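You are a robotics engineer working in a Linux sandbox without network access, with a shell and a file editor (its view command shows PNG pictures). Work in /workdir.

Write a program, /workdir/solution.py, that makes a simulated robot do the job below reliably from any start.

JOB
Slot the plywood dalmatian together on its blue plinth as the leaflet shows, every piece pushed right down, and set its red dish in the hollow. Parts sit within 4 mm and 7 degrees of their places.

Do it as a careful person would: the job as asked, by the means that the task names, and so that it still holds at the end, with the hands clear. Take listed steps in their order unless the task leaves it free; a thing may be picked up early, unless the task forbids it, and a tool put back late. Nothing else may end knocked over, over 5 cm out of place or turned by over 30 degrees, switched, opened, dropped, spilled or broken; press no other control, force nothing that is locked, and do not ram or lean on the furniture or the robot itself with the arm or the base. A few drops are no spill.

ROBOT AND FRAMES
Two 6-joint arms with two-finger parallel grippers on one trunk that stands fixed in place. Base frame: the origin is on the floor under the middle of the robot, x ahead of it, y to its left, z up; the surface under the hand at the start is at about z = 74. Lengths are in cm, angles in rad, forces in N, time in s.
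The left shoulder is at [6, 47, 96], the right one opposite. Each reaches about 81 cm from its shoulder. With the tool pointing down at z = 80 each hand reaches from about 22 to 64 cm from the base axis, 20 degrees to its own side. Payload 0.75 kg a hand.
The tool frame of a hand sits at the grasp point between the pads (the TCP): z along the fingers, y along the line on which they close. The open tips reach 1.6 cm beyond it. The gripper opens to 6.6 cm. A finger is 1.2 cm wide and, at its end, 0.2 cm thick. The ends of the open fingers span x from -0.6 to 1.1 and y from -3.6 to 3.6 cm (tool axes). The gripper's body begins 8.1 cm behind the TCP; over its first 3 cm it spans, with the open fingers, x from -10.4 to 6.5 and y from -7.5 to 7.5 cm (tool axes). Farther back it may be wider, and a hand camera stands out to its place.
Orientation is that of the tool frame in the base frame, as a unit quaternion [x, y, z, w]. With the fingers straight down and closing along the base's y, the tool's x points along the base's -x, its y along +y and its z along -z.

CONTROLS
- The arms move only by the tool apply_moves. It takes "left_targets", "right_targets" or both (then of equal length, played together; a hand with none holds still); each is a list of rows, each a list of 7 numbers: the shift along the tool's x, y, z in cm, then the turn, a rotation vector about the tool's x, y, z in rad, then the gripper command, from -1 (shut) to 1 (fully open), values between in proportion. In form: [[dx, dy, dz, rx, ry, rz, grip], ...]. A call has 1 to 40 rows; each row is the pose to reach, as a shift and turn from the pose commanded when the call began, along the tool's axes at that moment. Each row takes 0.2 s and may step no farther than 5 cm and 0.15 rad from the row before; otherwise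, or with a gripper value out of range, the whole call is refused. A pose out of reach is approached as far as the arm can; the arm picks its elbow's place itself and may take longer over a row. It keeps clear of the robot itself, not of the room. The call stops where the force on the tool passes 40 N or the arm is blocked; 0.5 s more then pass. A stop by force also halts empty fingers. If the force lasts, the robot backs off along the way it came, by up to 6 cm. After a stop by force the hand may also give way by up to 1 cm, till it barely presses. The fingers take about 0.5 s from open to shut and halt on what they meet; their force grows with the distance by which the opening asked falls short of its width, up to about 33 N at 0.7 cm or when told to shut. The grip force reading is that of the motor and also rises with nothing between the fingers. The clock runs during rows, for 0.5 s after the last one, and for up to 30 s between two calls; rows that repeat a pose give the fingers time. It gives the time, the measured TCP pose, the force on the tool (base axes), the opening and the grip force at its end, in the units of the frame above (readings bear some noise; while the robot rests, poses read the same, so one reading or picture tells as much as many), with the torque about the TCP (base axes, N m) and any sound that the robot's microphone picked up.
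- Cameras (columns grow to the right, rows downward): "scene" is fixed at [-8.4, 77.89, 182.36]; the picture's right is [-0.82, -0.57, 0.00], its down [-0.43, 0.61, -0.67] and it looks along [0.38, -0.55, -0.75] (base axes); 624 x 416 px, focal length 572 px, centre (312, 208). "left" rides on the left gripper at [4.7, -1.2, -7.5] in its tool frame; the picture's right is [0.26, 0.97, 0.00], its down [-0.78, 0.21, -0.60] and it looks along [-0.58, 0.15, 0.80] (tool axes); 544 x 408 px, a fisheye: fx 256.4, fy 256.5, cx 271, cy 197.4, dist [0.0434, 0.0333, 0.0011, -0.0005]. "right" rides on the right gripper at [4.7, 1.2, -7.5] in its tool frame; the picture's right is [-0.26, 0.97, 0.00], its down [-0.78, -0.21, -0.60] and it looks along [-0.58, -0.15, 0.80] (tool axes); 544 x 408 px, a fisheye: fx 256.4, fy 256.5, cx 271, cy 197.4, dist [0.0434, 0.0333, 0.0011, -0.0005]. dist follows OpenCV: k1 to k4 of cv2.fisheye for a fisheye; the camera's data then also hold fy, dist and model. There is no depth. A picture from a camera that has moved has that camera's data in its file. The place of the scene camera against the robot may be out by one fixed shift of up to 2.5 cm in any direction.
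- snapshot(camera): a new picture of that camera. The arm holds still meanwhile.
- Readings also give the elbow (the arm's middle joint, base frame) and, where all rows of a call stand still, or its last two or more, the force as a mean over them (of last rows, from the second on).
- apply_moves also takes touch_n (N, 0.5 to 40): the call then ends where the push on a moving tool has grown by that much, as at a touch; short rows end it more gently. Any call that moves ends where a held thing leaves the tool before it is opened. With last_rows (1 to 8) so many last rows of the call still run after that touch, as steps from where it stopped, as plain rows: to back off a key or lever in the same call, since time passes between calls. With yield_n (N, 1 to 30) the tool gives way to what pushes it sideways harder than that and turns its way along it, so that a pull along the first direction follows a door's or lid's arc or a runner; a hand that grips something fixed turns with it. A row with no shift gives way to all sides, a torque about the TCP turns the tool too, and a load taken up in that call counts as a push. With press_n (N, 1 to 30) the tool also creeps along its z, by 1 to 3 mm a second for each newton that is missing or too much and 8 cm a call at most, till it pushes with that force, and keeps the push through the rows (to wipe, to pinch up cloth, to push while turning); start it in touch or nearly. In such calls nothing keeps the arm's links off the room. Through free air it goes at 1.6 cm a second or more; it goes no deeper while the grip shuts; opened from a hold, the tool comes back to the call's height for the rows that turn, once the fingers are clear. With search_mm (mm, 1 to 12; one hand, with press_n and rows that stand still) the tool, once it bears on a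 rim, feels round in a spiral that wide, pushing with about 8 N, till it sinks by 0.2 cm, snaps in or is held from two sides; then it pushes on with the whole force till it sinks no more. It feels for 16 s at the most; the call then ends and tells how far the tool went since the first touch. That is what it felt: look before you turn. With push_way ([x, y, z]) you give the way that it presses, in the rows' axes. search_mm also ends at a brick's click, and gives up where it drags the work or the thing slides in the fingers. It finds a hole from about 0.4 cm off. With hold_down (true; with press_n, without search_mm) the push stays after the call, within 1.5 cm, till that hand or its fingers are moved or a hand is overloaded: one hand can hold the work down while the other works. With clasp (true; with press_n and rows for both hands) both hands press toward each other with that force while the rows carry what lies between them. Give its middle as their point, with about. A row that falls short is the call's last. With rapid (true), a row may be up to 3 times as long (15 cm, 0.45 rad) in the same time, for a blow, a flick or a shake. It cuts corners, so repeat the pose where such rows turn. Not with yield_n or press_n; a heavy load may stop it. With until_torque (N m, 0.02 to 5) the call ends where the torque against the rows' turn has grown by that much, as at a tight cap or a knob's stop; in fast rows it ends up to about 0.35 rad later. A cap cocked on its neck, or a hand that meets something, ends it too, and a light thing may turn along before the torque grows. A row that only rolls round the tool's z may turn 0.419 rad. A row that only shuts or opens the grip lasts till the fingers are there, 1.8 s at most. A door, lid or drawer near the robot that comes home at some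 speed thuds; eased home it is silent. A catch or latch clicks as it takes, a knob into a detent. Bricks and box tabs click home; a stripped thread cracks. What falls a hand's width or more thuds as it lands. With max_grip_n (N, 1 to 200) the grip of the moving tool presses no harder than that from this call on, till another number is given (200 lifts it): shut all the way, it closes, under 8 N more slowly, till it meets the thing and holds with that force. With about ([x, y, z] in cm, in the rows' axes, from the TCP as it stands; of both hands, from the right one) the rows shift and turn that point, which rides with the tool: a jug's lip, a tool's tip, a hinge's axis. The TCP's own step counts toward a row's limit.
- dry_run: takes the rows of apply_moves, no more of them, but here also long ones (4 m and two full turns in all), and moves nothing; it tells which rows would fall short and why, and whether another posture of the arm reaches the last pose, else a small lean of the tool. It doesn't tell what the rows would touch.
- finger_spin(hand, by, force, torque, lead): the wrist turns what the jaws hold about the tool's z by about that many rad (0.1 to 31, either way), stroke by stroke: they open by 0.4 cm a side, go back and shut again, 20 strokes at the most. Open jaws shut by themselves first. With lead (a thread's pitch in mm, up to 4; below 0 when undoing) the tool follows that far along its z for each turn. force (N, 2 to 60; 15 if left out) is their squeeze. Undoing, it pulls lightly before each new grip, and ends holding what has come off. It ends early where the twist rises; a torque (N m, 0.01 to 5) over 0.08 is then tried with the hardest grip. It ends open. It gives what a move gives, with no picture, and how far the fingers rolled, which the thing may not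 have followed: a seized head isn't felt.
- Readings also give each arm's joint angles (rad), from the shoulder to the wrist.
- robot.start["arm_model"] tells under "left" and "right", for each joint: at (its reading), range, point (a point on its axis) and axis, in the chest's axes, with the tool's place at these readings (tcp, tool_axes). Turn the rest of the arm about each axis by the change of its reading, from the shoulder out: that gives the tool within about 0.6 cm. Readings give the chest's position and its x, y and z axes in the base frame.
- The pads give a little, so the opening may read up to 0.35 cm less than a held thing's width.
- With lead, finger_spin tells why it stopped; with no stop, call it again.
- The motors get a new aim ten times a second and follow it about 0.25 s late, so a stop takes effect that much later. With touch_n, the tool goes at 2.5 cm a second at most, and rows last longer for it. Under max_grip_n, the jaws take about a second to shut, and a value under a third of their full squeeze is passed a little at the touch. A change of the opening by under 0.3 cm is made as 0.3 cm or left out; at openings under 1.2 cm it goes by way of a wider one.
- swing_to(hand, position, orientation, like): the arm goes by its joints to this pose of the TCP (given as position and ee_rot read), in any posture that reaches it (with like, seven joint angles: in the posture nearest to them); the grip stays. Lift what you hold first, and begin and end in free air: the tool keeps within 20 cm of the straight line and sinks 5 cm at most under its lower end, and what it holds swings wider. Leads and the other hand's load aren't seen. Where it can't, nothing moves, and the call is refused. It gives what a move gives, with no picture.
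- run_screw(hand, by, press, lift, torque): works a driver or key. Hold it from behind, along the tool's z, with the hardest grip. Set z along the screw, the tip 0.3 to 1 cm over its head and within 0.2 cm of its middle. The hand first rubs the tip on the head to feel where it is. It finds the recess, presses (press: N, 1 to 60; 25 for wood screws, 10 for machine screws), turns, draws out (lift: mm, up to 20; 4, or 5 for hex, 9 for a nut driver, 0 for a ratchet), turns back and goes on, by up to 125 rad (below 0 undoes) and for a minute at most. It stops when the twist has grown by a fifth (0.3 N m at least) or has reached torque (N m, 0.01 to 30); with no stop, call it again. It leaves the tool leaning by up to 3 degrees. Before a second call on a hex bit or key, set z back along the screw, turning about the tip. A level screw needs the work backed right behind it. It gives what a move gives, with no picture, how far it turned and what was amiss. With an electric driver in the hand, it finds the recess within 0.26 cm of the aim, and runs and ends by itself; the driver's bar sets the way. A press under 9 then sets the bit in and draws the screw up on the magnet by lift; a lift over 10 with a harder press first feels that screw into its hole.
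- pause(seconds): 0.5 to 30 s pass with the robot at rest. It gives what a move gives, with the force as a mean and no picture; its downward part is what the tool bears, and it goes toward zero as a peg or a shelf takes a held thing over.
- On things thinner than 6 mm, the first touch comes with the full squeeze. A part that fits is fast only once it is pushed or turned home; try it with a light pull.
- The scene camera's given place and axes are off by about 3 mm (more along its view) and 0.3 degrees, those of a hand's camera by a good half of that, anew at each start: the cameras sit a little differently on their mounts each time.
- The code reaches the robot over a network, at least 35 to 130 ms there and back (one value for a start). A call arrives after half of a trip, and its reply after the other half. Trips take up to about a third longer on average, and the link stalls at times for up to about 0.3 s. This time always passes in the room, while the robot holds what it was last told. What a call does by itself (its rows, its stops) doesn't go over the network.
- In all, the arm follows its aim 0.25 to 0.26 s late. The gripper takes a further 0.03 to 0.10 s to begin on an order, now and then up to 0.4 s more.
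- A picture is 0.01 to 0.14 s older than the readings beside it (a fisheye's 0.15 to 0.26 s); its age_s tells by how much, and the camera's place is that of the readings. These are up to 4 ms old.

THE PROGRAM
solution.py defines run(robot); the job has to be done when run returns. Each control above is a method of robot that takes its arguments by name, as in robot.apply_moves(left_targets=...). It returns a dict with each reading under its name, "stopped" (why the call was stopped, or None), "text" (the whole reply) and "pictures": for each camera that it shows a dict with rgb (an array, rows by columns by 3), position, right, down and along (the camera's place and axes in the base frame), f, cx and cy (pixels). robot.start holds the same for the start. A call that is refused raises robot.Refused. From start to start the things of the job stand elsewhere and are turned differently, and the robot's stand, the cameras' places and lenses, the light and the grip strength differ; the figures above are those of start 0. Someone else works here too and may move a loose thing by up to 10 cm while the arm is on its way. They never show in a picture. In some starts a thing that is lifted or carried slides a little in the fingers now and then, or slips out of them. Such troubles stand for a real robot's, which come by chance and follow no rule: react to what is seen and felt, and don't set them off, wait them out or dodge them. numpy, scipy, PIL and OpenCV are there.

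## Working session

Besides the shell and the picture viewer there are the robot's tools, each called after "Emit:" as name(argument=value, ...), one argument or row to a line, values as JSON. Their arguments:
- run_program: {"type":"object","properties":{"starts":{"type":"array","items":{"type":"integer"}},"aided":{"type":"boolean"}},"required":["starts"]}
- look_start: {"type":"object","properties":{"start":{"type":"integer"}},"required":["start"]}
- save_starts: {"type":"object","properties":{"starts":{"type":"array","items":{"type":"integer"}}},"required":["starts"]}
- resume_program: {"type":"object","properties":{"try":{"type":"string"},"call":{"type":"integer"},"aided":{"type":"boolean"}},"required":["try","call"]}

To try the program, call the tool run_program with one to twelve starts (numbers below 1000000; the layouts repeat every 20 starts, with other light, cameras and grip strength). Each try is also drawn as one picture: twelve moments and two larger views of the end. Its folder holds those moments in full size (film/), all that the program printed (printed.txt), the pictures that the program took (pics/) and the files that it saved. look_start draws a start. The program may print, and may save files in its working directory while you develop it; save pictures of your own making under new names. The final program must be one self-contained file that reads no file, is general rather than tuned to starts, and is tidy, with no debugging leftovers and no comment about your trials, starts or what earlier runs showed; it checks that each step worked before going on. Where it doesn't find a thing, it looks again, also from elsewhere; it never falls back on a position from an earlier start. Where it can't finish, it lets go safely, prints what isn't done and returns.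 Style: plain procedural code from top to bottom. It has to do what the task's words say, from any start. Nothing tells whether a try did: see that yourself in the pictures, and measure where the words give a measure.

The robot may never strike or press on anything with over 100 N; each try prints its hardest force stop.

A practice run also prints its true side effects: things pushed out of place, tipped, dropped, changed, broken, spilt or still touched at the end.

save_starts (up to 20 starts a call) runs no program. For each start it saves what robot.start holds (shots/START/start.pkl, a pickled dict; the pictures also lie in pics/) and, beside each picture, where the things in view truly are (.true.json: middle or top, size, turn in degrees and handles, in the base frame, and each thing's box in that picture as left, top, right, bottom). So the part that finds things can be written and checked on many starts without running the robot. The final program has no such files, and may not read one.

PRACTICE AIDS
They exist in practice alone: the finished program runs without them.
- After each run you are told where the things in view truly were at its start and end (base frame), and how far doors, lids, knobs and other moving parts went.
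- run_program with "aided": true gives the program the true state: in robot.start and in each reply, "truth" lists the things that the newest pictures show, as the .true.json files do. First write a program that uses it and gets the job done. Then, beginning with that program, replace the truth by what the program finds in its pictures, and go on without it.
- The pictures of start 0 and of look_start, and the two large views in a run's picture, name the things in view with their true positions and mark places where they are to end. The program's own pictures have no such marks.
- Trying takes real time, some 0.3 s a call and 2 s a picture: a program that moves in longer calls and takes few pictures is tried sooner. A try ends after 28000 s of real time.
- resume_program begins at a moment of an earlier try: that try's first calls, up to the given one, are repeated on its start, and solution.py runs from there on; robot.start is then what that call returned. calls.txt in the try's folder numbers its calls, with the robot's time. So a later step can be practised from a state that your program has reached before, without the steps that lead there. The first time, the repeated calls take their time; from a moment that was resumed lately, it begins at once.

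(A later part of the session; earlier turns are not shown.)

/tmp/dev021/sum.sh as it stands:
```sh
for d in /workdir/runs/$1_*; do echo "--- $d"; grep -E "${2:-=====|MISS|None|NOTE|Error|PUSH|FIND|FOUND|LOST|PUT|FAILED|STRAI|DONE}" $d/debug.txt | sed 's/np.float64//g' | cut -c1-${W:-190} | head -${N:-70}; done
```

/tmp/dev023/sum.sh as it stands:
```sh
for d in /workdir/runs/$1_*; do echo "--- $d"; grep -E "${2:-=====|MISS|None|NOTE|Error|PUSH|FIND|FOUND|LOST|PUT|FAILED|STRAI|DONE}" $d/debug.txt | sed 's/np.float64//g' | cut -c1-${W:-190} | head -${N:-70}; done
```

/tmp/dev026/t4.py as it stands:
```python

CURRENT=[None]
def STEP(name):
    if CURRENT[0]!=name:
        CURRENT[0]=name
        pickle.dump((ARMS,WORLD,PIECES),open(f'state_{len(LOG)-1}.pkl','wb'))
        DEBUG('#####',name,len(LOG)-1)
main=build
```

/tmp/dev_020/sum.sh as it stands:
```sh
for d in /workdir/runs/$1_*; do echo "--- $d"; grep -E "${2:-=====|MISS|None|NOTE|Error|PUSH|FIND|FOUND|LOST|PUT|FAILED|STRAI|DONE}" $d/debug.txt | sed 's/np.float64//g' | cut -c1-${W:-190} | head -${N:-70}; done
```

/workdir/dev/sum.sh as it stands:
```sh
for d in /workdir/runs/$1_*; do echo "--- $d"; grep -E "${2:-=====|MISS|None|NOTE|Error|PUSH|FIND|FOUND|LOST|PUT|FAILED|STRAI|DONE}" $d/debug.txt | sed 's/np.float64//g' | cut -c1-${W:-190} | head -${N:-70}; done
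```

```bash
cd /workdir && N=30 W=210 sh dev/sum.sh 026 "NOTE.*(stopped in|as far)|Error|FIND|NO GRASP|LOST|MISS|TIGHT|PUT BACK|BESIDE|NOT HOME|CANNOT|STRAI|FAILED|DONE|FELT"
```

```text
--- /workdir/runs/026_start11
NOTE 102 None ['right hand out of reach, approached as far as the arm can: row 35 (row 35: joint 5 at its end (1 is at the shoulder); short by 0.4 cm and 0.07 rad)']
NOTE 104 None ['right hand out of reach, approached as far as the arm can: row 3 (row 3: joint 5 at its end (1 is at the shoulder); short by 0.5 cm and 0.052 rad)']
NOTE 106 None ['right hand out of reach, approached as far as the arm can: row 3 (row 3: joint 5 at its end (1 is at the shoulder); short by 0.5 cm and 0.052 rad)']
NOTE 108 None ['right hand out of reach, approached as far as the arm can: row 3 (row 3: joint 5 at its end (1 is at the shoulder); short by 0.4 cm and 0.052 rad)']
  AMISS dish #112 0.02 160.00
  AMISS dish #114 0.02 160.00
  AMISS dish #116 0.03 152.00
  AMISS dish #118 0.02 159.00
NOTE 142 stopped in row 2 (right hand): it sank and bears again, or is held from two sides; the commanded pose is now the measured one ['stopped in row 2 (right hand): it sank and bears again, or is held from t
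FELT 0.50 [-0.1  -0.23 -0.25]
STRAIGHTEN tail [ 0.    0.28  0.07 -2.04 -0.46 -0.16] False
DONE [] 1109.00
--- /workdir/runs/026_start12
MISS 1.72
MISS 1.55
DONE [] 1358.10
--- /workdir/runs/026_start13
MISS 1.94
MISS 1.91
MISS 1.90
MISS 1.16
MISS 0.95
DONE [] 1144.40
--- /workdir/runs/026_start14
FELT 0.50 [-0.15 -0.03 -0.14]
NOTE 97 None ["right hand out of reach, approached as far as the arm can: row 1 (row 1: the arm can't take that pose from this posture; short by 0.0 cm and 0.052 rad)"]
MISS 2.11
  AMISS dish #400 1.00 [-0.29  0.07  0.   -0.94 -3.62 -0.01]
  AMISS collar #501 0.93 [-0.06  0.   -0.34  0.5  -1.7   0.73]
NOT HOME 0.54
MISS 0.54
DONE [] 1109.80
--- /workdir/runs/026_start15
NOTE 143 stopped in row 2 (right hand): it sank and bears again, or is held from two sides; the commanded pose is now the measured one ['stopped in row 2 (right hand): it sank and bears again, or is held from t
FELT 0.53 [ 0.01  0.05 -0.08]
MISS 3.17
MISS 1.28
DONE [] 1108.00
--- /workdir/runs/026_start16
FIND plinth [35.84 -0.76 76.86]
MISS 1.02
DONE [] 1191.90
--- /workdir/runs/026_start17
FIND plinth [33.8   6.16 92.25]
NOTE 138 stopped in row 4 (left hand): the force on the tool passed its limit at 40 N (the readings are from after the stop); the commanded pose is now the measured one ['stopped in row 4 (left hand): the force
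FIND plinth [33.01  0.64 80.57]
NOTE 189 stopped in row 2 (right hand): it sank and bears again, or is held from two sides; the commanded pose is now the measured one ['stopped in row 2 (right hand): it sank and bears again, or is held from t
FELT 0.77 [0.04 0.13 0.07]
MISS 2.06
MISS 1.77
MISS 0.79
  AMISS dish #614 0.66 [-0.11 -0.09  0.   -3.92  4.32  0.03]
DONE [] 1220.10
--- /workdir/runs/026_start18
NOTE 20 None ['left hand out of reach, approached as far as the arm can: row 31 (row 31: joint 5 at its end (1 is at the shoulder); short by 0.5 cm and 0.052 rad)']
MISS 0.96
  AMISS head #534 0.94 [0.17 0.   0.12 7.9  0.24 0.13]
  AMISS tail #534 0.83 [ 0.14  0.28  0.08  1.04 -1.93  0.87]
  AMISS head #543 0.79 [ 0.03  0.    0.33 10.1   8.24 -0.36]
  RECEIVER AMISS #543
BESIDE
  AMISS ears #563 0.15 108.95
  AMISS ears #565 0.02 121.49
  AMISS ears #567 0.15 127.08
  AMISS ears #569 0.07 113.72
  AMISS ears #570 0.06 111.43
  AMISS ears #572 0.11 124.57
  AMISS ears #574 0.10 127.61
  AMISS ears #576 0.20 123.57
  AMISS ears #579 0.03 110.09
  AMISS ears #581 0.05 106.50
  AMISS ears #583 0.00 76.16
  AMISS ears #585 0.04 106.92
FAILED ears None False
DONE ['ears'] 1123.80
--- /workdir/runs/026_start19
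FIND plinth [ 43.75  10.77 369.85]
FIND plinth [ 40.59  10.13 363.61]
FIND plinth [ 39.64  -1.38 370.52]
FIND plinth [ 39.63  -1.76 370.13]
FIND plinth [ 39.08  -0.71 362.85]
FIND plinth [ 39.49   0.05 364.6 ]
NOTE 225 stopped in row 2 (right hand): it sank and bears again, or is held from two sides; the commanded pose is now the measured one ['stopped in row 2 (right hand): it sank and bears again, or is held from t
FELT 0.41 [ 0.07 -0.21 -0.11]
MISS 1.41
DONE [] 1349.30
--- /workdir/runs/026_start20
STRAIGHTEN large rib a [-0.05  0.   -0.    0.25  5.93  0.17] False
DONE [] 1000.40
--- /workdir/runs/026_start29
  AMISS head #456 0.90 [ 0.15  0.41  0.17  2.3   2.79 12.82]
  RECEIVER AMISS #456
BESIDE
  AMISS head #460 0.96 [0.16 0.18 0.19 3.27 1.06 0.49]
STRAIGHTEN ears [ 0.02  0.24 -0.04  0.34  0.88 -0.43] False
DONE [] 972.10
--- /workdir/runs/026_start5
MISS 1.19
  AMISS collar #419 0.90 [-0.04  0.   -0.3   1.6  -0.82 -0.34]
DONE [] 958.10
```

```bash
cd /workdir && sed -n '/##### ears/,$p' runs/026_start18/debug.txt | cut -c1-260 | head -50
```

```text
##### ears 508
===== ears (25, 24.6, array([1.79, 3.79, 0.  ])) 976.30 509
rack #512 [164/179] 0.83 False
at grip [ 0.    0.02  0.08 -0.01  0.34 -0.15]
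opening 0.31
  held #519 [39/46] 0 0.85 [ 0.03 -0.02  0.02 -0.03 -0.06  0.2 ]
  held #523 [34/40] 0 0.86 [ 0.05 -0.04  0.01 -0.02 -0.08  0.3 ]
  dog #523 [1458/1560] [[ 0.04 -0.    0.01]] [[-0.09 -0.04  5.76]] [0.92]
  held #525 [41/44] 0 0.95 [ 0.06 -0.05  0.01 -0.01 -0.09  0.37]
  dog #525 [1596/1690] [[ 0.05 -0.01  0.01]] [[ 0.   -0.08  2.9 ]] [0.94]
settled 3.08 [[-0.05 -0.07  2.9 ]] 526
down 2.48 [[-0.02  0.02  2.48]] [-0.1, -1.8, 2.4]
down 1.88 [[0.01 0.07 1.93]] [-0.1, -1.2, 1.7]
  held #528 [38/42] 0 0.90 [ 0.04 -0.04  0.01 -0.01 -0.12  0.3 ]
  dog #528 [1609/1712] [[0.07 0.01 0.01]] [[0.05 0.03 1.94]] [0.91]
settled 1.88 [[-0.02  0.02  1.94]] 529
down 1.25 [[-0.03  0.14  1.15]] [-0.2, -0.7, 2.8]
down 0.63 [[ 0.07 -0.19  1.04]] [-1.0, -0.2, 5.4]
  held #532 [34/41] 0 0.84 [ 0.05 -0.05 -0.    0.07 -0.18  0.3 ]
down 0.14 [[ 0.13 -0.32  0.96]] [-1.5, 0.0, 7.0]
MISS 0.96
  held #534 [38/45] 0 0.86 [ 0.04 -0.04 -0.    0.1  -0.2   0.26]
   refit head 0.29 1 0.49 [-0.01  0.32  0.06  0.75  0.39  0.52]
   refit head 0.29 3 0.94 [-0.01 -0.02  0.12  7.63  0.26  0.18]
  AMISS head #534 0.94 [0.17 0.   0.12 7.9  0.24 0.13]
   refit tail 0.32 1 0.83 [-0.03  0.27  0.11  1.3  -1.3   0.87]
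  AMISS tail #534 0.83 [ 0.14  0.28  0.08  1.04 -1.93  0.87]
  dog #534 [1419/1703] [[ 0.16 -0.62 -0.06]] [[ 0.33 -0.16  2.48]] [0.94]
settled 1.93 [[-0.13 -0.09  2.21]] 539
down 1.29 [[-0.08 -0.14  1.48]] [-0.7, -2.1, 6.5]
down 0.64 [[-0.08  0.11  0.52]] [-0.4, -1.5, 5.9]
down 0.00 [[-0.1   0.05  0.1 ]] [-0.8, -1.8, 7.2]
press [[-0.09  0.12 -0.53]] [-1.0, -1.9, 5.7]
  held #543 [5/26] 0.16 0.50 None
   refit rump 0.34 1 0.85 [ 0.05  0.24  0.01  0.61 -0.36 -1.27]
   refit head 0.26 1 0.48 [-0.08  0.19  0.02  0.08  0.2  -1.24]
   refit head 0.26 3 0.79 [-0.14 -0.12  0.16  1.88  7.06 -0.92]
  AMISS head #543 0.79 [ 0.03  0.    0.33 10.1   8.24 -0.36]
   refit collar 0.24 1 0.79 [ 0.01  0.01  0.03  0.99  1.57 -0.26]
  RECEIVER AMISS #543
BESIDE
  held #547 [3/44] 0.16 0.50 None
   refit head 0.05 1 0.33 [ 0.07 -0.98 -0.07 -0.71 -3.06  0.63]
   refit head 0.05 3 0.94 [ 0.11 -0.08 -0.44 -9.39 -7.62  1.01]
  dog #547 [1324/1664] [[-0.11  0.09  0.  ]] [[0.22 0.07 4.41]] [0.94]
  held #549 [5/43] 0.16 0.50 None
  dog #549 [1539/1657] [[-0.08  0.1   0.01]] [[-0.04  0.02  2.99]] [0.96]
settled 3.08 [[ 0.05 -0.08  2.99]] 550
down 2.48 [[0.02 0.02 2.48]] [0.0, -0.7, 2.9]
down 1.88 [[0.04 0.13 1.71]] [0.5, -1.3, 2.5]
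```

```bash
cd /workdir; wc -l dev/p*.py dev/t4.py dev/tlog.py; cat dev/mk.sh; cat dev/p8_build.py
```

```text
    11 dev/p0_head.py
   356 dev/p1_vision.py
    76 dev/p2_arm.py
   177 dev/p3_parts.py
   111 dev/p4_motion.py
   277 dev/p5_world.py
   246 dev/p6_plan.py
   215 dev/p7_push.py
   612 dev/p8_build.py
    17 dev/pushes.py
     8 dev/t4.py
    41 dev/tlog.py
  2147 total
cd /workdir/dev; cat p0_head.py p1_vision.py p2_arm.py p3_parts.py p4_motion.py p5_world.py p6_plan.py $(ls p7_*.py 2>/dev/null) p8_build.py tlog.py $1 > ../solution.py; python3 -m py_compile ../solution.py


# ---------------------------------------------------------------- looking

SLOT_PLAY = np.r_[0.1, 0.05, 0.05, np.radians([1.0, 0.5, 0.7])]
SEAT_PLAY = np.r_[0.04, 0.04, 0.04, np.radians([0.8, 1.5, 0.6])]
UNSEATED = np.r_[0.12, 0.4, 0.12, np.radians([1.5, 3, 2])]
TILTED = np.r_[0.12, 0.12, 0.2, np.radians([3, 3, 0.2])]
TRUST = np.array([0.8, 0.5, 0.8, 0.8, 1, 0.6])

# Places from which the left hand overlooks the table, with its swing and tilt; the right hand mirrors them.
VIEWPOINTS = [((38, 32, 104), 0, -10), ((30, 14, 103), -30, 10), ((36, 4, 100), -50, 15), ((40, 14, 102), 10, -5),
              ((30, 36, 108), 10, 10), ((28, 22, 110), -10, 10), ((44, 30, 108), -30, -5), ((30, 8, 108), -20, 0)]


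def other_hand(hand):
    return 'right' if hand == 'left' else 'left'


def park(robot, hand):
    T = leaning((24, -38 * SENSE[hand], 104), 180, 0)
    if np.linalg.norm(gap(T, tool_now(hand))[:3]) > 5:
        travel(robot, hand, T)


def take_turn(robot, hand):
    """Gives this hand the table to itself."""
    park(robot, other_hand(hand))
    WORLD['hand'] = hand


def look_round(robot, hand, viewpoints):
    """Views from one place after another, with the hand and its load above everything on the table."""
    take_turn(robot, hand)
    side, top = -SENSE[hand], cloud_now()[:, 2].max()
    for (x, y, z), swing, tilt in viewpoints:
        T = leaning((x, side * y, z), 180 + side * swing, tilt)
        load = [cloud_of([(name, T @ PIECES[name]['pose'])])[:-1, 2].min() for name in pieces_on(hand)]
        travel(robot, hand, within_reach(hand, raised(T, max(0, top + 3 - min(load + [z - 2])))))
        yield take_view(robot, hand)


def sight(view, board):
    return bool(board in WORLD['known'] and register(view, board)) or detect(view, board)


def find(robot, hand, board):
    """Searches for a board that isn't where it was expected. Tells whether it was found."""
    DEBUG('FIND', board, WORLD['x'][BLOCK[board]] * (1, 1, 57.3))
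    loosen(board, 0.5, 2)
    for looker in (hand, other_hand(hand)) if board == 'plinth' else (hand,):
        for view in look_round(robot, looker, VIEWPOINTS[board == 'plinth':]):
            if sight(view, board):
                DEBUG('FOUND', view, WORLD['x'][BLOCK[board]] * (1, 1, 57.3))
                return True
    return False


def regain(robot, hand, board, rise):
    """Lifts the hand clear and looks for the board from there, then from elsewhere. Tells whether it was found."""
    travel(robot, hand, within_reach(hand, raised(tool_now(hand), rise)))
    return sight(take_view(robot, hand), board) or find(robot, hand, board)


def survey(robot):
    """Finds the plinth, the racks and the table's ends. Tells whether all were found."""
    views = []
    for viewpoints in (VIEWPOINTS[:4], VIEWPOINTS[4:], VIEWPOINTS):
        for hand in HANDS:
            for view in look_round(robot, hand, viewpoints):
                views.append(view)
                for board in (hand + ' rack', 'plinth'):
                    sight(view, board)
        if len(WORLD['known']) == len(BOARDS):
            find_table_ends(views)
            DEBUG('survey', WORLD['x'][24:].reshape(3, 3) * (1, 1, 57.3), WORLD['front'], WORLD['back'])
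            return True
    return False


def see_held(view, name):
    """Fits the held piece to the view and keeps its pose in the hand. Tells whether it was found.

    It is sought as it was last seen and as it was grasped, then farther off, which takes better evidence.
    """
    hand, piece = view['hand'], PIECES[name]
    names = things(hands=[hand])
    k, bodies, tool, best = names.index(name), bodies_of(names), tool_now(hand), (0.5, None)
    for start, slip, handicap in (('pose', 1, 0), ('grasped', 1, 0.02), ('pose', 3, 0.08), ('pose', 8, 0.16)):
        if best[0] > 0.9 - handicap:
            break
        bodies[k] = (bodies[k][0], tool @ piece[start])
        sigma = np.r_[0.1 * slip, 0.1, 0.1 * slip, np.radians([2 if name == 'dish' else 0.5, 1.5 * slip, 0.5])]
        result = fit(view, camera_now(hand), np.zeros(6), bodies, [k], [(tool @ pose((0.4, 0, 0.8)), [k], sigma)],
                     search=slip > 1)
        result['handicap'] = handicap  # DEBUG
        best = max(best, (share_found(result, [k], 12) - handicap, result), key=lambda item: item[0])
    DEBUG('  held', view, best[1] or result, (best[1] or result)['handicap'], best[0], best[1] and gap(piece['grasped'], inv(tool) @ best[1]['bodies'][k][1]))
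    if best[1] is not None:
        piece['pose'] = inv(tool) @ best[1]['bodies'][k][1]
    return best[1] is not None


def off_seat(name, T):
    """Shift and turn of a piece at T from its seat, in its own axes at its joints."""
    return gap(PIECES[name]['seat'] @ joint_frame(name), T @ joint_frame(name))


def keep_pose(name, T, trust):
    """Notes how a piece stands on the plinth, trusting each part of its offset so far. It can't be below its seat."""
    off = off_seat(name, T) * trust
    up = 2 if name == 'dish' else 1
    off[up] = max(off[up], 0)
    PIECES[name]['pose'] = PIECES[name]['seat'] @ joint_frame(name) @ nudge(off) @ inv(joint_frame(name))


def is_set(name):
    return PIECES[name]['on'] == 'plinth'


def off_goal(name, board, goal):
    """How far each of the piece's joints is from the goal, in the board's axes."""
    return apply(inv(board_pose(board)) @ pose_of(name), joint_points(name)) - apply(goal, joint_points(name))


def misfit(name):
    """How far a piece stands above or beside its seat, as a share of what the job allows."""
    off = off_goal(name, 'plinth', PIECES[name]['seat'])
    off[:, 2] = np.maximum(off[:, 2], 0)
    turned = off_seat(name, PIECES[name]['pose'])[3:5 if name == 'dish' else 6]
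    return max(np.linalg.norm(off, axis=1).max() / 0.4, np.linalg.norm(turned) / np.radians(7))


def play_of(name):
    return TILTED if name == 'dish' else UNSEATED if is_set(name) else SLOT_PLAY


def see_board(view, board, watched=(), doubtful=None):
    """Fits a board and the pieces on it and keeps how they stand. Gives the fit or None.

    A piece that doesn't show where it should is searched for by itself, sooner if it is watched.
    The fit also gives, for each piece, its pose on the board and the share of its edges that was found.
    """
    slack = {name: SEAT_PLAY for name in pieces_on(board) if is_set(name)}
    slack.update({doubtful: play_of(doubtful)} if doubtful else {})
    result = register(view, board, slack)
    if result is None:
        return None
    bodies, result['found'], result['poses'] = result['bodies'], {}, {}
    for name in slack:
        k, trust = result['names'].index(name), 1 if name == doubtful else TRUST
        found, clear = share_found(result, [k], 12), result['count'][k] > 40
        for wider in (1, 3):
            if found < (0.7 if name in watched else 0.45 * clear):
                trial = fit(view, result['camera'], np.zeros(6), bodies, [k],
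                            [(bodies[k][1] @ joint_frame(name), [k], play_of(name) * wider)])
                DEBUG('   refit', name, found, wider, share_found(trial, [k], 12), gap(bodies[k][1] @ joint_frame(name), trial['bodies'][k][1] @ joint_frame(name)))
                if share_found(trial, [k], 25) > max(found + 0.05 * (1 + wider), 0.55 + 0.03 * wider):
                    bodies, found, trust = trial['bodies'], share_found(trial, [k], 25), 1
        result['found'][name], result['poses'][name] = found, inv(result['board']) @ bodies[k][1]
        piece = PIECES[name]
        if found > 0.5 and is_set(name):
            keep_pose(name, result['poses'][name], trust)
            piece['amiss'] = misfit(name) > piece['allowed'] + 0.15
            if piece['amiss'] and piece['done']: DEBUG('  AMISS', name, view, found, off_seat(name, piece['pose']))
        elif found > 0.5:
            piece['pose'] = result['poses'][name]
        elif clear and found < 0.35:
            piece['amiss'] = True
            DEBUG('  AMISS', name, view, found, result['count'][k])
    return result


def inspect(robot, name):
    """Looks at a piece from above its grip and, if it shows badly, from either side. Tells whether it is there."""
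    hand, board, grip = hand_for(name), PIECES[name]['on'], PIECES[name]['grip']
    for rise, aside, least in ((0, 0, 0.62), (2, 4, 0.55), (2, -4, 0.55), (0, 0, 0.4)):
        take_turn(robot, hand)
        ARMS[hand]['grip'] = FULL_OPENING if name == 'dish' else 2.4
        T = clear_above(hand, pose_of(name) @ grip @ pose((0, aside, 0)), lift_clear(name, grip) + rise)
        if np.linalg.norm(gap(T, tool_now(hand))[:3]) > 2:
            travel(robot, hand, T)
        view = take_view(robot, hand)
        if board == 'table':
            if spot_dish(view):
                return True
            continue
        result = see_board(view, board, [name], name)
        DEBUG('placed' if board == 'plinth' else 'rack', view, result, result and result['found'][name], result and board == 'plinth' and off_seat(name, result['poses'][name]))
        if result and result['found'][name] > least:
            return True
        if result is None:
            find(robot, hand, board)
    return False


# ---------------------------------------------------------------- pushing the plinth

def plinth_place():
    return WORLD['x'][BLOCK['plinth']].copy()


def push(robot, hand, stroke, stance):
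    """Makes one push with the shut fingertips and sees where the plinth went. Tells whether it was seen."""
    take_turn(robot, hand)
    planned, ARMS[hand]['grip'] = plinth_place(), 0
    travel(robot, hand, stroke_path(planned, stroke, stance)[0])
    if not see_board(take_view(robot, hand), 'plinth'):
        if not find(robot, hand, 'plinth'):
            return False
        if np.abs((plinth_place() - planned) * (1, 1, 15)).max() > 1.5:
            return True
        take_turn(robot, hand)
        travel(robot, hand, stroke_path(plinth_place(), stroke, stance)[0])
    before = plinth_place()
    above, start, *along, back, clear = stroke_path(before, stroke, stance)
    if go(robot, hand, start, 1.0):
        settle(robot, hand, start, [FINGERTIP], 0.3, 3)
    if np.linalg.norm(apply(start, FINGERTIP) - apply(tool_now(hand), FINGERTIP)) < 0.9:
        shove(robot, hand, [joints_to(hand, T) for T in along])
        done = np.argmin([np.linalg.norm(gap(T, tool_now(hand))[:3]) for T in along]) / (len(along) - 1) * stroke[1]
        loosen('plinth', 0.2 + 0.06 * done, 1 + 0.6 * done, shifted(before, slide_of(stroke[0], done)))
    off = pose(back[:3, 3] - along[-1][:3, 3]) @ tool_now(hand)
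    follow(robot, hand, [joints_to(hand, T) for T in (tool_now(hand), off, raised(off, 3))], free=False)
    seen = regain(robot, hand, 'plinth', 9)
    moved = np.linalg.norm((plinth_place() - before)[:2]) > 0.3 * stroke[1]
    PLAN['barred'] = [] if moved else PLAN['barred'] + [(hand, stroke[0])]
    DEBUG('PUSH', len(LOG) - 1, hand, stroke, [k for k, s in enumerate(STANCES) if s is stance], before * (1, 1, 57.3), slide_of(*stroke) * (1, 1, 57.3), np.r_[turn('z', -57.3 * before[2])[:2, :2] @ (plinth_place() - before)[:2], 57.3 * (plinth_place() - before)[2]], leeway(plinth_place()[None]))
    return seen


def arrange(robot, name):
    """Pushes the plinth to where this piece and the later ones can be set. Gives the way to set it, or None."""
    names, fresh = list(STEPS)[list(STEPS).index(name):], False
    for _ in range(40):
        if name not in PLAN.get('before', ()) or np.abs(PLAN['racks'] - WORLD['x'][RACK_BLOCKS]).max() > 1.5:
            plan_pushes(names)
            fresh = True
        chosen = next_push(name, WORLD['hand'])
        if not fresh and (chosen or best_way(name) is None):
            PLAN.clear()
        elif chosen is None:
            break
        elif not push(robot, *chosen):
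            return None
    return best_way(name)


# ---------------------------------------------------------------- taking and setting a piece

CATCH_FORCE = 5.5

# Offsets from the seen place of a slot, to be tried in turn when a piece catches on a rim.
AIMS = 0.11 * np.array([(0, 0), (0, 0), (0, 0), (1, 1), (-1, -1), (1, -1), (-1, 1), (0, 0), (2, 0), (-2, 0), (0, 2), (0, -2)])


def holding(name):
    arm = ARMS[hand_for(name)]
    return arm['grip'] == 0 and arm['opening'] > (3 if name == 'dish' else 0.15)


def clearing(name):
    """An opening that lets go of the piece without touching its neighbours."""
    return 5.8 if name == 'dish' else 1.3 if 'rib' in name else 2.0


def grasp(robot, name):
    """Comes down on the piece and shuts the fingers. Tells whether they hold it."""
    hand, piece, tip = hand_for(name), PIECES[name], pose(FINGERTIP)
    at, grip = pose_of(name), piece['grip'] @ pose((0, -ARMS[hand]['midplane'], 0))
    T = leaned_in(hand, at @ grip)
    above = within_reach(hand, raised(T, lift_clear(name, grip)))
    if np.linalg.norm(gap(above, tool_now(hand))[:3]) > 2.5:
        travel(robot, hand, above)
    settle(robot, hand, above, [FINGERTIP], 0.45, 2)
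    if go(robot, hand, T, 1.0):
        settle(robot, hand, T, [FINGERTIP], 0.15)
    DEBUG('at grip', gap(at @ grip, tool_now(hand)))
    if np.abs(gap(T @ tip, tool_now(hand) @ tip)[:3]).max() < 0.6:
        set_grip(robot, hand, 0, max_grip_n=20 if name == 'dish' else 200)
        if piece['on'] in BOARDS:
            loosen(piece['on'], 0.2, 0.6)
        if holding(name):
            # The pads draw the piece to their middle and turn it parallel to them.
            off = gap(at @ grip @ tip, tool_now(hand) @ tip) * (1, 0, 1, 0, 1, 0)
            held = inv(grip @ tip @ nudge(off) @ inv(tip))
            piece.update(on=hand, pose=held, grasped=held, done=False)
            return True
    DEBUG('NO GRASP', ARMS[hand]['opening'])
    set_grip(robot, hand, clearing(name))
    go(robot, hand, above, 1.0, free=False)
    return False


def pick(robot, name):
    """Lifts the piece out of its slot and sees how it sits in the fingers. Tells whether it has slid far in them."""
    hand, piece = hand_for(name), PIECES[name]
    if not grasp(robot, name):
        return False
    for _ in range(2):
        go(robot, hand, raised(tool_now(hand), 2.5), 0.6, free=False)
        DEBUG('opening', ARMS[hand]['opening'])
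        if not (holding(name) and see_held(take_view(robot, hand), name)):
            return False
        if np.linalg.norm(apply(piece['grasped'] @ inv(piece['pose']), FINGERTIP) - FINGERTIP) < 0.7:
            if name != 'dish':
                ARMS[hand]['midplane'] = apply(piece['pose'] @ piece['grip'], FINGERTIP)[1]
            return False
    return True


def tool_for(name, board, goal, height=0.0):
    """The tool's pose that has the held piece this high above the goal, a pose on the board."""
    return raised(board_pose(board) @ goal @ inv(PIECES[name]['pose']), height)


def held_points(name):
    return apply(PIECES[name]['pose'], joint_points(name))


def rims_of(name, board):
    return JOINTS[kind_of(name)][1] if board == 'plinth' else [1.2]


def past_rims(name, board):
    """The height under which a piece has surely passed all rims."""
    return min(rims_of(name, board)[-1] - 0.23, 0.9 if 'legs' in name else 0.7)


def lowest(name, board):
    """How low a piece is pressed. The bone is left to slide the last bit, as a push on it would tip the head."""
    return 0.15 if (name, board) == ('bone', 'plinth') else -0.5


def can_set(name, board, seat):
    """Whether the hand still holds the piece, and so that it has the reach and the room to set it there."""
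    hand, others = hand_for(name), cloud_now()
    tools = [tool_for(name, board, seat, height) for height in (0, rims_of(name, board)[0] + 0.35)]
    turned = np.linalg.norm(gap(PIECES[name]['grip'], inv(PIECES[name]['pose']))[3:])
    return (holding(name) and turned < np.radians(25) and arm_room(hand, tools[0], others) > -0.5
            and spare_reach(hand, np.array(tools)).min() > -0.3)


def aim(robot, name, board, seat):
    """Looks at the held piece and at what it slots into. Gives its seat as that now stands, or None."""
    hand, receivers = hand_for(name), STEPS[name][2] if board == 'plinth' else ()
    if not holding(name):
        return None
    view = take_view(robot, hand)
    see_held(view, name)
    result = see_board(view, board, receivers)
    if result is None:
        DEBUG('  dog None', view)
        return None
    if not can_set(name, board, seat):
        DEBUG('  CANNOT SET', view)
        return None
    if any(PIECES[other]['amiss'] and (result['found'][other] < 0.5 or misfit(other) > 1.6) for other in receivers):
        DEBUG('  RECEIVER AMISS', view)
        return None
    shifts = [apply(result['poses'][other] @ inv(PIECES[other]['seat']), point) - point
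              for other, point in zip(receivers, apply(seat, joint_points(name)))]
    DEBUG('  dog', view, result, np.array(shifts).ravel()[:, None].T, off_goal(name, board, seat).ravel()[:, None].T, [round(float(result['found'][o]),2) for o in receivers])
    return pose(np.minimum(np.mean(shifts, 0), (np.inf, np.inf, 0))) @ seat if shifts else seat


def lower(robot, name, board, goal, top, bottom):
    """Lowers the held piece step by step. Gives the height at which it caught on something, or None."""
    hand, reached = hand_for(name), top
    for height in np.linspace(top, bottom, int(np.ceil((top - bottom) / 0.85)) + 1)[1:]:
        for attempt in range(3):
            before = reached
            target = np.clip(reached - 0.9, lowest(name, board) - 0.3, height) if attempt else height
            glide(robot, hand, tool_for(name, board, goal, target), held_points(name), free=False)
            if attempt or name == 'backbone':
                see_held(take_view(robot, hand), name)
            reached = off_goal(name, board, goal)[:, 2].max()
            DEBUG('down', target, off_goal(name, board, goal).ravel()[:, None].T, FORCE(hand))
            if reached < height + 0.25 or ARMS[hand]['force'][2] > CATCH_FORCE or (attempt and reached > before - 0.2):
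                break
        if reached > height + 0.25 or not holding(name):
            return reached
    return None


def feel_round(robot, hand):
    """Presses the held thing lightly on the rim that it stands on, and feels round until it sinks."""
    arm = ARMS[hand]
    reply = robot.apply_moves(**{hand + '_targets': [[0, 0, 0, 0, 0, 0, -1]] * 2}, press_n=6, search_mm=4,
                              push_way=(-arm['read'][2, :3]).tolist())
    note_readings(reply)
    forget_command(arm)


def press_home(robot, name, board, goal):
    glide(robot, hand_for(name), tool_for(name, board, goal, lowest(name, board)), held_points(name), free=False)
    DEBUG('press', off_goal(name, board, goal).ravel()[:, None].T, FORCE(hand_for(name)))


def ease_off(robot, name, board, goal):
    """Takes the load off the piece, so that neither it nor the hand springs aside when the fingers open."""
    hand, points = hand_for(name), held_points(name)
    eased = tool_for(name, board, goal, off_goal(name, board, goal)[:, 2].max() + 0.12)
    glide(robot, hand, eased, points, free=False)
    settle(robot, hand, eased, points, 0.1, 4, free=False)
    DEBUG('relaxed', off_goal(name, board, goal).ravel()[:, None].T, FORCE(hand))


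def feed(robot, name, board, seat):
    """Feeds the held piece past one rim after the other and presses it home. Tells whether it may be let go."""
    hand, piece, rims = hand_for(name), PIECES[name], rims_of(name, board)
    travel(robot, hand, within_reach(hand, tool_for(name, board, seat, rims[0] + 2.2)))
    goal, height = aim(robot, name, board, seat), rims[0] + 0.35
    if goal is None or np.abs(off_goal(name, board, goal)[:, :2]).max() > 3:
        return False
    glide(robot, hand, tool_for(name, board, goal, height), held_points(name))
    while piece['misses'] < len(AIMS):
        goal = aim(robot, name, board, seat)
        if goal is None:
            return False
        goal = pose(np.r_[AIMS[piece['misses']], 0]) @ goal
        settle(robot, hand, tool_for(name, board, goal, height), held_points(name), 0.09, 5, hop=0.7)
        DEBUG('settled', height, off_goal(name, board, goal).ravel()[:, None].T, len(LOG))
        below = max([rim + 0.3 for rim in rims if rim + 0.7 < height] + [0])
        caught = lower(robot, name, board, goal, height, max(below, lowest(name, board)))
        if caught is None and below > 0:
            height = below
            continue
        low = max(past_rims(name, board), rims[-1] - 0.7 if piece['misses'] > 1 else 0)
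        if name == 'dish' and caught is not None and caught > low and holding(name):
            feel_round(robot, hand)
            DEBUG('FELT', caught, off_goal(name, board, goal).mean(0))
            caught = off_goal(name, board, goal)[:, 2].mean()
        if caught is None or caught < low:
            press_home(robot, name, board, goal)
            goal = aim(robot, name, board, seat)
            if goal is None or np.abs(off_goal(name, board, goal)[:, :2]).max() > 0.55:
                DEBUG('BESIDE')
                return False
            caught = off_goal(name, board, goal)[:, 2].max()
            if caught < low:
                ease_off(robot, name, board, goal)
                return True
            DEBUG('NOT HOME', caught)
        DEBUG('MISS', caught)
        piece['misses'], height = piece['misses'] + 1, max(caught, rims[-1]) + 0.35
        glide(robot, hand, tool_for(name, board, goal, height), held_points(name), hop=0.7, free=False)
    return False


def let_go(robot, name, board, seat):
    """Opens the fingers and draws them up off the piece."""
    hand, grip = hand_for(name), inv(PIECES[name]['pose'])
    set_grip(robot, hand, clearing(name))
    PIECES[name].update(on=board, pose=seat, amiss=False)
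    go(robot, hand, raised(tool_now(hand), lift_clear(name, grip) + 1), 0.7, free=False)


def set_on(robot, name, board, seat):
    """Slots the held piece into the plinth or its rack and lets go. Tells whether it went in."""
    hand, piece = hand_for(name), PIECES[name]
    piece['misses'] = 0
    for _ in range(3):
        if piece['misses'] == len(AIMS) or not can_set(name, board, seat):
            break
        take_turn(robot, hand)
        if feed(robot, name, board, seat):
            let_go(robot, name, board, seat)
            return True
        if not (holding(name) and regain(robot, hand, board, 7)):
            break
    return False


def put_back(robot, name):
    """Returns the held piece to its rack. If it won't go into its slot, it is set down on it."""
    hand = hand_for(name)
    rack, place = hand + ' rack', racked(hand + ' rack', name)
    DEBUG('PUT BACK', name)
    if set_on(robot, name, rack, place):
        return
    if holding(name):
        T = leaned_in(hand, board_pose(rack) @ place @ PIECES[name]['grip'])
        travel(robot, hand, within_reach(hand, raised(T, 5)))
        go(robot, hand, T, 0.5, free=False, touch_n=7)
        let_go(robot, name, rack, place)
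    DEBUG('LOST', name, len(LOG), tool_now(hand)[:3, 3])
    PIECES[name]['on'] = None


# ---------------------------------------------------------------- the job

def fetch(robot, name):
    """Readies the plinth for a piece and lifts the piece from its rack. Tells whether the arm can get it there."""
    piece, way = PIECES[name], arrange(robot, name)
    DEBUG('=====', name, way and (way['tilt'], round(float(way['reach']), 1), way['grip'][:3, 3]), LAST['clock'], len(LOG))
    if way is None:
        return False
    piece.update(grip=way['grip'], seat=way['seat'])
    if not inspect(robot, name):
        piece['on'] = None
    elif spare_reach(hand_for(name), pose_of(name) @ way['grip']) > -2 and pick(robot, name):
        put_back(robot, name)
    return True


def straighten(robot, name):
    """Pushes a piece on the plinth squarely down, or lifts it if it stands on a rim. Tells whether that can be done."""
    hand, piece = hand_for(name), PIECES[name]
    T, others = pose_of(name) @ piece['grip'], [other for other in pieces_on('plinth') if other != name]
    later = cloud_of([(other, pose_of(other)) for other in others if list(STEPS).index(other) > list(STEPS).index(name)])
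    lift = name in ('dish', 'bone') or off_goal(name, 'plinth', piece['seat'])[:, 2].max() > past_rims(name, 'plinth')
    DEBUG('STRAIGHTEN', name, off_seat(name, piece['pose']), lift)
    if (spare_reach(hand, T) < 0 or arm_room(hand, T, later, finger_boxes(clearing(name))) < -0.3
            or (lift and any(name in STEPS[other][2] for other in others))):
        return False
    set_grip(robot, hand, clearing(name))
    if lift:
        pick(robot, name)
    elif grasp(robot, name):
        press_home(robot, name, 'plinth', piece['seat'])
        ease_off(robot, name, 'plinth', piece['seat'])
        let_go(robot, name, 'plinth', piece['seat'])
    return True


def recover(robot, name):
    """Looks for a lost piece in its seat, then in its rack, and for the dish all round. Tells whether it was found."""
    piece, rack = PIECES[name], hand_for(name) + ' rack'
    piece.update(on='plinth', pose=piece['seat'])
    if inspect(robot, name):
        return True
    piece.update(on=None, done=False)
    if name == 'dish':
        return any(spot_dish(view) for hand in HANDS[::-1] for view in look_round(robot, hand, VIEWPOINTS))
    piece.update(on=rack, pose=racked(rack, name))
    if not inspect(robot, name):
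        piece['on'] = None
    return piece['on'] is not None


def advance(robot, name):
    """Does the next thing that a piece needs. Tells whether there was anything left to try."""
    piece = PIECES[name]
    if piece['on'] is None:
        return recover(robot, name)
    if piece['on'] in (*RACKS, 'table'):
        return fetch(robot, name)
    if piece['on'] in HANDS:
        if not set_on(robot, name, 'plinth', piece['seat']):
            put_back(robot, name)
    elif not inspect(robot, name):
        piece['on'] = None
    elif misfit(name) < piece['allowed']:
        piece.update(pose=piece['seat'], done=True, amiss=False)
    else:
        piece.update(allowed=min(piece['allowed'] + 0.1, 0.85), amiss=True)
        return straighten(robot, name)
    return True


def undone():
    return [name for name in STEPS if PIECES[name]['amiss'] or not PIECES[name]['done']]


def assemble(robot):
    """Works through the leaflet, going back to any piece that has been disturbed since it was set."""
    passed_over = set()
    while set(undone()) - passed_over:
        name = (pieces_on('left') + pieces_on('right') + [name for name in undone() if name not in passed_over])[0]
        piece = PIECES[name]
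        STEP(name)  # DEBUG
        piece['tries'] += 1
        if (piece['tries'] > 20 and piece['on'] not in HANDS) or not advance(robot, name):
            DEBUG('FAILED', name, piece['on'], piece['done'])
            if not (piece['done'] or is_set(name)):
                return
            piece.update(on='plinth', pose=piece['seat'], done=True, amiss=True)
            passed_over.add(name)


def review(robot):
    """Looks the dog over from both sides; if it doesn't show, each piece is in doubt. Tells whether all is well."""
    DEBUG('##### review', len(LOG) - 1)
    fits = [see_board(view, 'plinth') for hand in HANDS for view in look_round(robot, hand, VIEWPOINTS[1:3])]
    for result in fits: DEBUG('review', result, result and {n: (round(float(result['found'][n]), 2), round(float(misfit(n)), 1)) for n in result['found']})
    if not any(fits):
        for piece in PIECES.values():
            piece['amiss'] = True
    return not undone()


def build(robot):
    start_arms(robot.start)
    start_world()
    try:
        if survey(robot):
            assemble(robot)
            for _ in range(3):
                if not all(piece['done'] for piece in PIECES.values()) or review(robot):
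                    break
                assemble(robot)
        else:
            print('Not found:', ', '.join(board for board in BOARDS if board not in WORLD['known']))
    except robot.Refused as refusal:
        print('The robot refused a move:', refusal)
    for name in pieces_on('left') + pieces_on('right'):
        put_back(robot, name)
    for hand in HANDS:
        park(robot, hand)
    print('Not done: ' + ', '.join(undone()) if undone() else 'The dog is built and its dish is set.')
    DEBUG('DONE', undone(), LAST['clock'])
```

```bash
cd /workdir; sed -n '/##### ears/,$p' runs/026_start18/debug.txt | cut -c1-220
```

```text
##### ears 508
===== ears (25, 24.6, array([1.79, 3.79, 0.  ])) 976.30 509
rack #512 [164/179] 0.83 False
at grip [ 0.    0.02  0.08 -0.01  0.34 -0.15]
opening 0.31
  held #519 [39/46] 0 0.85 [ 0.03 -0.02  0.02 -0.03 -0.06  0.2 ]
  held #523 [34/40] 0 0.86 [ 0.05 -0.04  0.01 -0.02 -0.08  0.3 ]
  dog #523 [1458/1560] [[ 0.04 -0.    0.01]] [[-0.09 -0.04  5.76]] [0.92]
  held #525 [41/44] 0 0.95 [ 0.06 -0.05  0.01 -0.01 -0.09  0.37]
  dog #525 [1596/1690] [[ 0.05 -0.01  0.01]] [[ 0.   -0.08  2.9 ]] [0.94]
settled 3.08 [[-0.05 -0.07  2.9 ]] 526
down 2.48 [[-0.02  0.02  2.48]] [-0.1, -1.8, 2.4]
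down 1.88 [[0.01 0.07 1.93]] [-0.1, -1.2, 1.7]
  held #528 [38/42] 0 0.90 [ 0.04 -0.04  0.01 -0.01 -0.12  0.3 ]
  dog #528 [1609/1712] [[0.07 0.01 0.01]] [[0.05 0.03 1.94]] [0.91]
settled 1.88 [[-0.02  0.02  1.94]] 529
down 1.25 [[-0.03  0.14  1.15]] [-0.2, -0.7, 2.8]
down 0.63 [[ 0.07 -0.19  1.04]] [-1.0, -0.2, 5.4]
  held #532 [34/41] 0 0.84 [ 0.05 -0.05 -0.    0.07 -0.18  0.3 ]
down 0.14 [[ 0.13 -0.32  0.96]] [-1.5, 0.0, 7.0]
MISS 0.96
  held #534 [38/45] 0 0.86 [ 0.04 -0.04 -0.    0.1  -0.2   0.26]
   refit head 0.29 1 0.49 [-0.01  0.32  0.06  0.75  0.39  0.52]
   refit head 0.29 3 0.94 [-0.01 -0.02  0.12  7.63  0.26  0.18]
  AMISS head #534 0.94 [0.17 0.   0.12 7.9  0.24 0.13]
   refit tail 0.32 1 0.83 [-0.03  0.27  0.11  1.3  -1.3   0.87]
  AMISS tail #534 0.83 [ 0.14  0.28  0.08  1.04 -1.93  0.87]
  dog #534 [1419/1703] [[ 0.16 -0.62 -0.06]] [[ 0.33 -0.16  2.48]] [0.94]
settled 1.93 [[-0.13 -0.09  2.21]] 539
down 1.29 [[-0.08 -0.14  1.48]] [-0.7, -2.1, 6.5]
down 0.64 [[-0.08  0.11  0.52]] [-0.4, -1.5, 5.9]
down 0.00 [[-0.1   0.05  0.1 ]] [-0.8, -1.8, 7.2]
press [[-0.09  0.12 -0.53]] [-1.0, -1.9, 5.7]
  held #543 [5/26] 0.16 0.50 None
   refit rump 0.34 1 0.85 [ 0.05  0.24  0.01  0.61 -0.36 -1.27]
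   refit head 0.26 1 0.48 [-0.08  0.19  0.02  0.08  0.2  -1.24]
   refit head 0.26 3 0.79 [-0.14 -0.12  0.16  1.88  7.06 -0.92]
  AMISS head #543 0.79 [ 0.03  0.    0.33 10.1   8.24 -0.36]
   refit collar 0.24 1 0.79 [ 0.01  0.01  0.03  0.99  1.57 -0.26]
  RECEIVER AMISS #543
BESIDE
  held #547 [3/44] 0.16 0.50 None
   refit head 0.05 1 0.33 [ 0.07 -0.98 -0.07 -0.71 -3.06  0.63]
   refit head 0.05 3 0.94 [ 0.11 -0.08 -0.44 -9.39 -7.62  1.01]
  dog #547 [1324/1664] [[-0.11  0.09  0.  ]] [[0.22 0.07 4.41]] [0.94]
  held #549 [5/43] 0.16 0.50 None
  dog #549 [1539/1657] [[-0.08  0.1   0.01]] [[-0.04  0.02  2.99]] [0.96]
settled 3.08 [[ 0.05 -0.08  2.99]] 550
down 2.48 [[0.02 0.02 2.48]] [0.0, -0.7, 2.9]
down 1.88 [[0.04 0.13 1.71]] [0.5, -1.3, 2.5]
  held #552 [10/43] 0.16 0.50 None
  dog #552 [1574/1683] [[-0.02  0.09  0.  ]] [[-0.    0.21  1.75]] [0.91]
settled 1.88 [[-0.1   0.06  1.67]] 554
down 1.25 [[0.05 0.06 1.23]] [-0.9, -1.3, 2.2]
down 0.63 [[0.09 0.19 0.58]] [0.6, -1.0, 1.6]
down 0.00 [[0.13 0.19 0.08]] [0.6, -0.6, 2.0]
press [[ 0.05  0.18 -0.51]] [0.6, -0.7, 2.7]
  held #558 [5/60] 0.16 0.50 None
   refit head 0.25 1 0.70 [ 0.02  0.25  0.04  0.21  0.64 -0.57]
  dog #558 [1530/1686] [[ 0.09 -0.    0.25]] [[ 0.09  0.32 -0.51]] [0.7]
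relaxed [[-0.07  0.11 -0.41]] [-1.8, 6.5, -0.6]
NOTE 561 None ['heard: thud']
   refit ears 0.15 1 0.04 [-0.01  0.27  0.12  0.72 -0.08  0.01]
   refit ears 0.15 3 0.16 [ 0.04  0.28  0.18  2.41  2.79 -0.07]
  AMISS ears #563 0.15 108.95
placed #563 [1525/1732] 0.15 [-0.   -0.11 -0.03 -0.4  -1.52  0.05]
   refit ears 0.02 1 0.06 [-0.01 -0.04  0.04 -0.09 -0.71 -0.06]
   refit ears 0.02 3 0.17 [  0.2   -1.11  -0.3    0.68 -13.88   0.12]
  AMISS ears #565 0.02 121.49
placed #565 [1511/1730] 0.02 [-0.02 -0.03 -0.01  0.1  -0.27  0.12]
   refit ears 0.15 1 0.14 [-0.02  0.52  0.06  0.44  0.8   0.  ]
   refit ears 0.15 3 0.20 [ 0.08 -1.37 -0.21 -1.99  4.75  0.25]
  AMISS ears #567 0.15 127.08
placed #567 [1364/1615] 0.15 [-0.03  0.18  0.01  0.14 -0.15  0.13]
   refit ears 0.07 1 0.17 [ 0.01  0.01  0.16  0.97  1.3  -0.01]
   refit ears 0.07 3 0.29 [ 0.26 -2.05  0.43 -2.42  3.62  0.57]
  AMISS ears #569 0.07 113.72
placed #569 [1553/1762] 0.07 [-0.   -0.12 -0.01 -0.13  0.12  0.04]
   refit ears 0.06 1 0.20 [ 0.01  0.02  0.16  1.04  1.47 -0.01]
   refit ears 0.06 3 0.13 [-0.01  0.    0.12  2.06  3.26  0.58]
  AMISS ears #570 0.06 111.43
placed #570 [1560/1767] 0.06 [-0.   -0.14 -0.01 -0.07  0.11  0.07]
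   refit ears 0.11 1 0.09 [ 0.   -0.01 -0.01 -0.04 -0.05 -0.03]
   refit ears 0.11 3 0.15 [  0.01  -0.08  -0.33   1.69 -13.84   0.14]
  AMISS ears #572 0.11 124.57
placed #572 [1506/1712] 0.11 [-0.01 -0.13  0.06 -0.4  -1.09 -0.09]
   refit ears 0.10 1 0.08 [ 0.01 -0.1  -0.01  0.04  0.29 -0.02]
   refit ears 0.10 3 0.24 [ 0.08 -2.22 -0.16  0.19  4.25  0.16]
  AMISS ears #574 0.10 127.61
placed #574 [1335/1592] 0.10 [-0.    0.08  0.02 -0.04  0.24  0.1 ]
   refit ears 0.20 1 0.18 [ 0.01 -0.12  0.02  0.07 -0.33  0.05]
   refit ears 0.20 3 0.20 [ 0.07 -0.1   0.08 -1.65 -0.55  0.02]
  AMISS ears #576 0.20 123.57
placed #576 [1591/1798] 0.20 [ 0.01 -0.01  0.06  0.56  0.65  0.02]
   refit ears 0.03 1 0.04 [-0.01 -0.   -0.01 -0.05  0.03  0.  ]
   refit ears 0.03 3 0.12 [-0.01 -0.01 -0.09 -1.09  0.26 -0.06]
  AMISS ears #579 0.03 110.09
rack #579 [99/207] 0.03 False
   refit ears 0.05 1 0.06 [-0.    0.    0.    0.02 -0.03 -0.  ]
   refit ears 0.05 3 0.06 [ 0.   -0.    0.01  0.07 -0.06 -0.01]
  AMISS ears #581 0.05 106.50
rack #581 [111/213] 0.05 False
   refit ears 0.00 1 0.00 [ 0. -0.  0. -0. -0.  0.]
   refit ears 0.00 3 0.00 [ 0.01 -0.    0.   -0.01 -0.01  0.  ]
  AMISS ears #583 0.00 76.16
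rack #583 [111/187] 0.00 False
   refit ears 0.04 1 0.04 [ 0.   -0.    0.   -0.   -0.02  0.  ]
   refit ears 0.04 3 0.11 [-0.   -0.01 -0.08 -1.    0.2  -0.05]
  AMISS ears #585 0.04 106.92
rack #585 [98/200] 0.04 False
FAILED ears None False
DONE ['ears'] 1123.80
```

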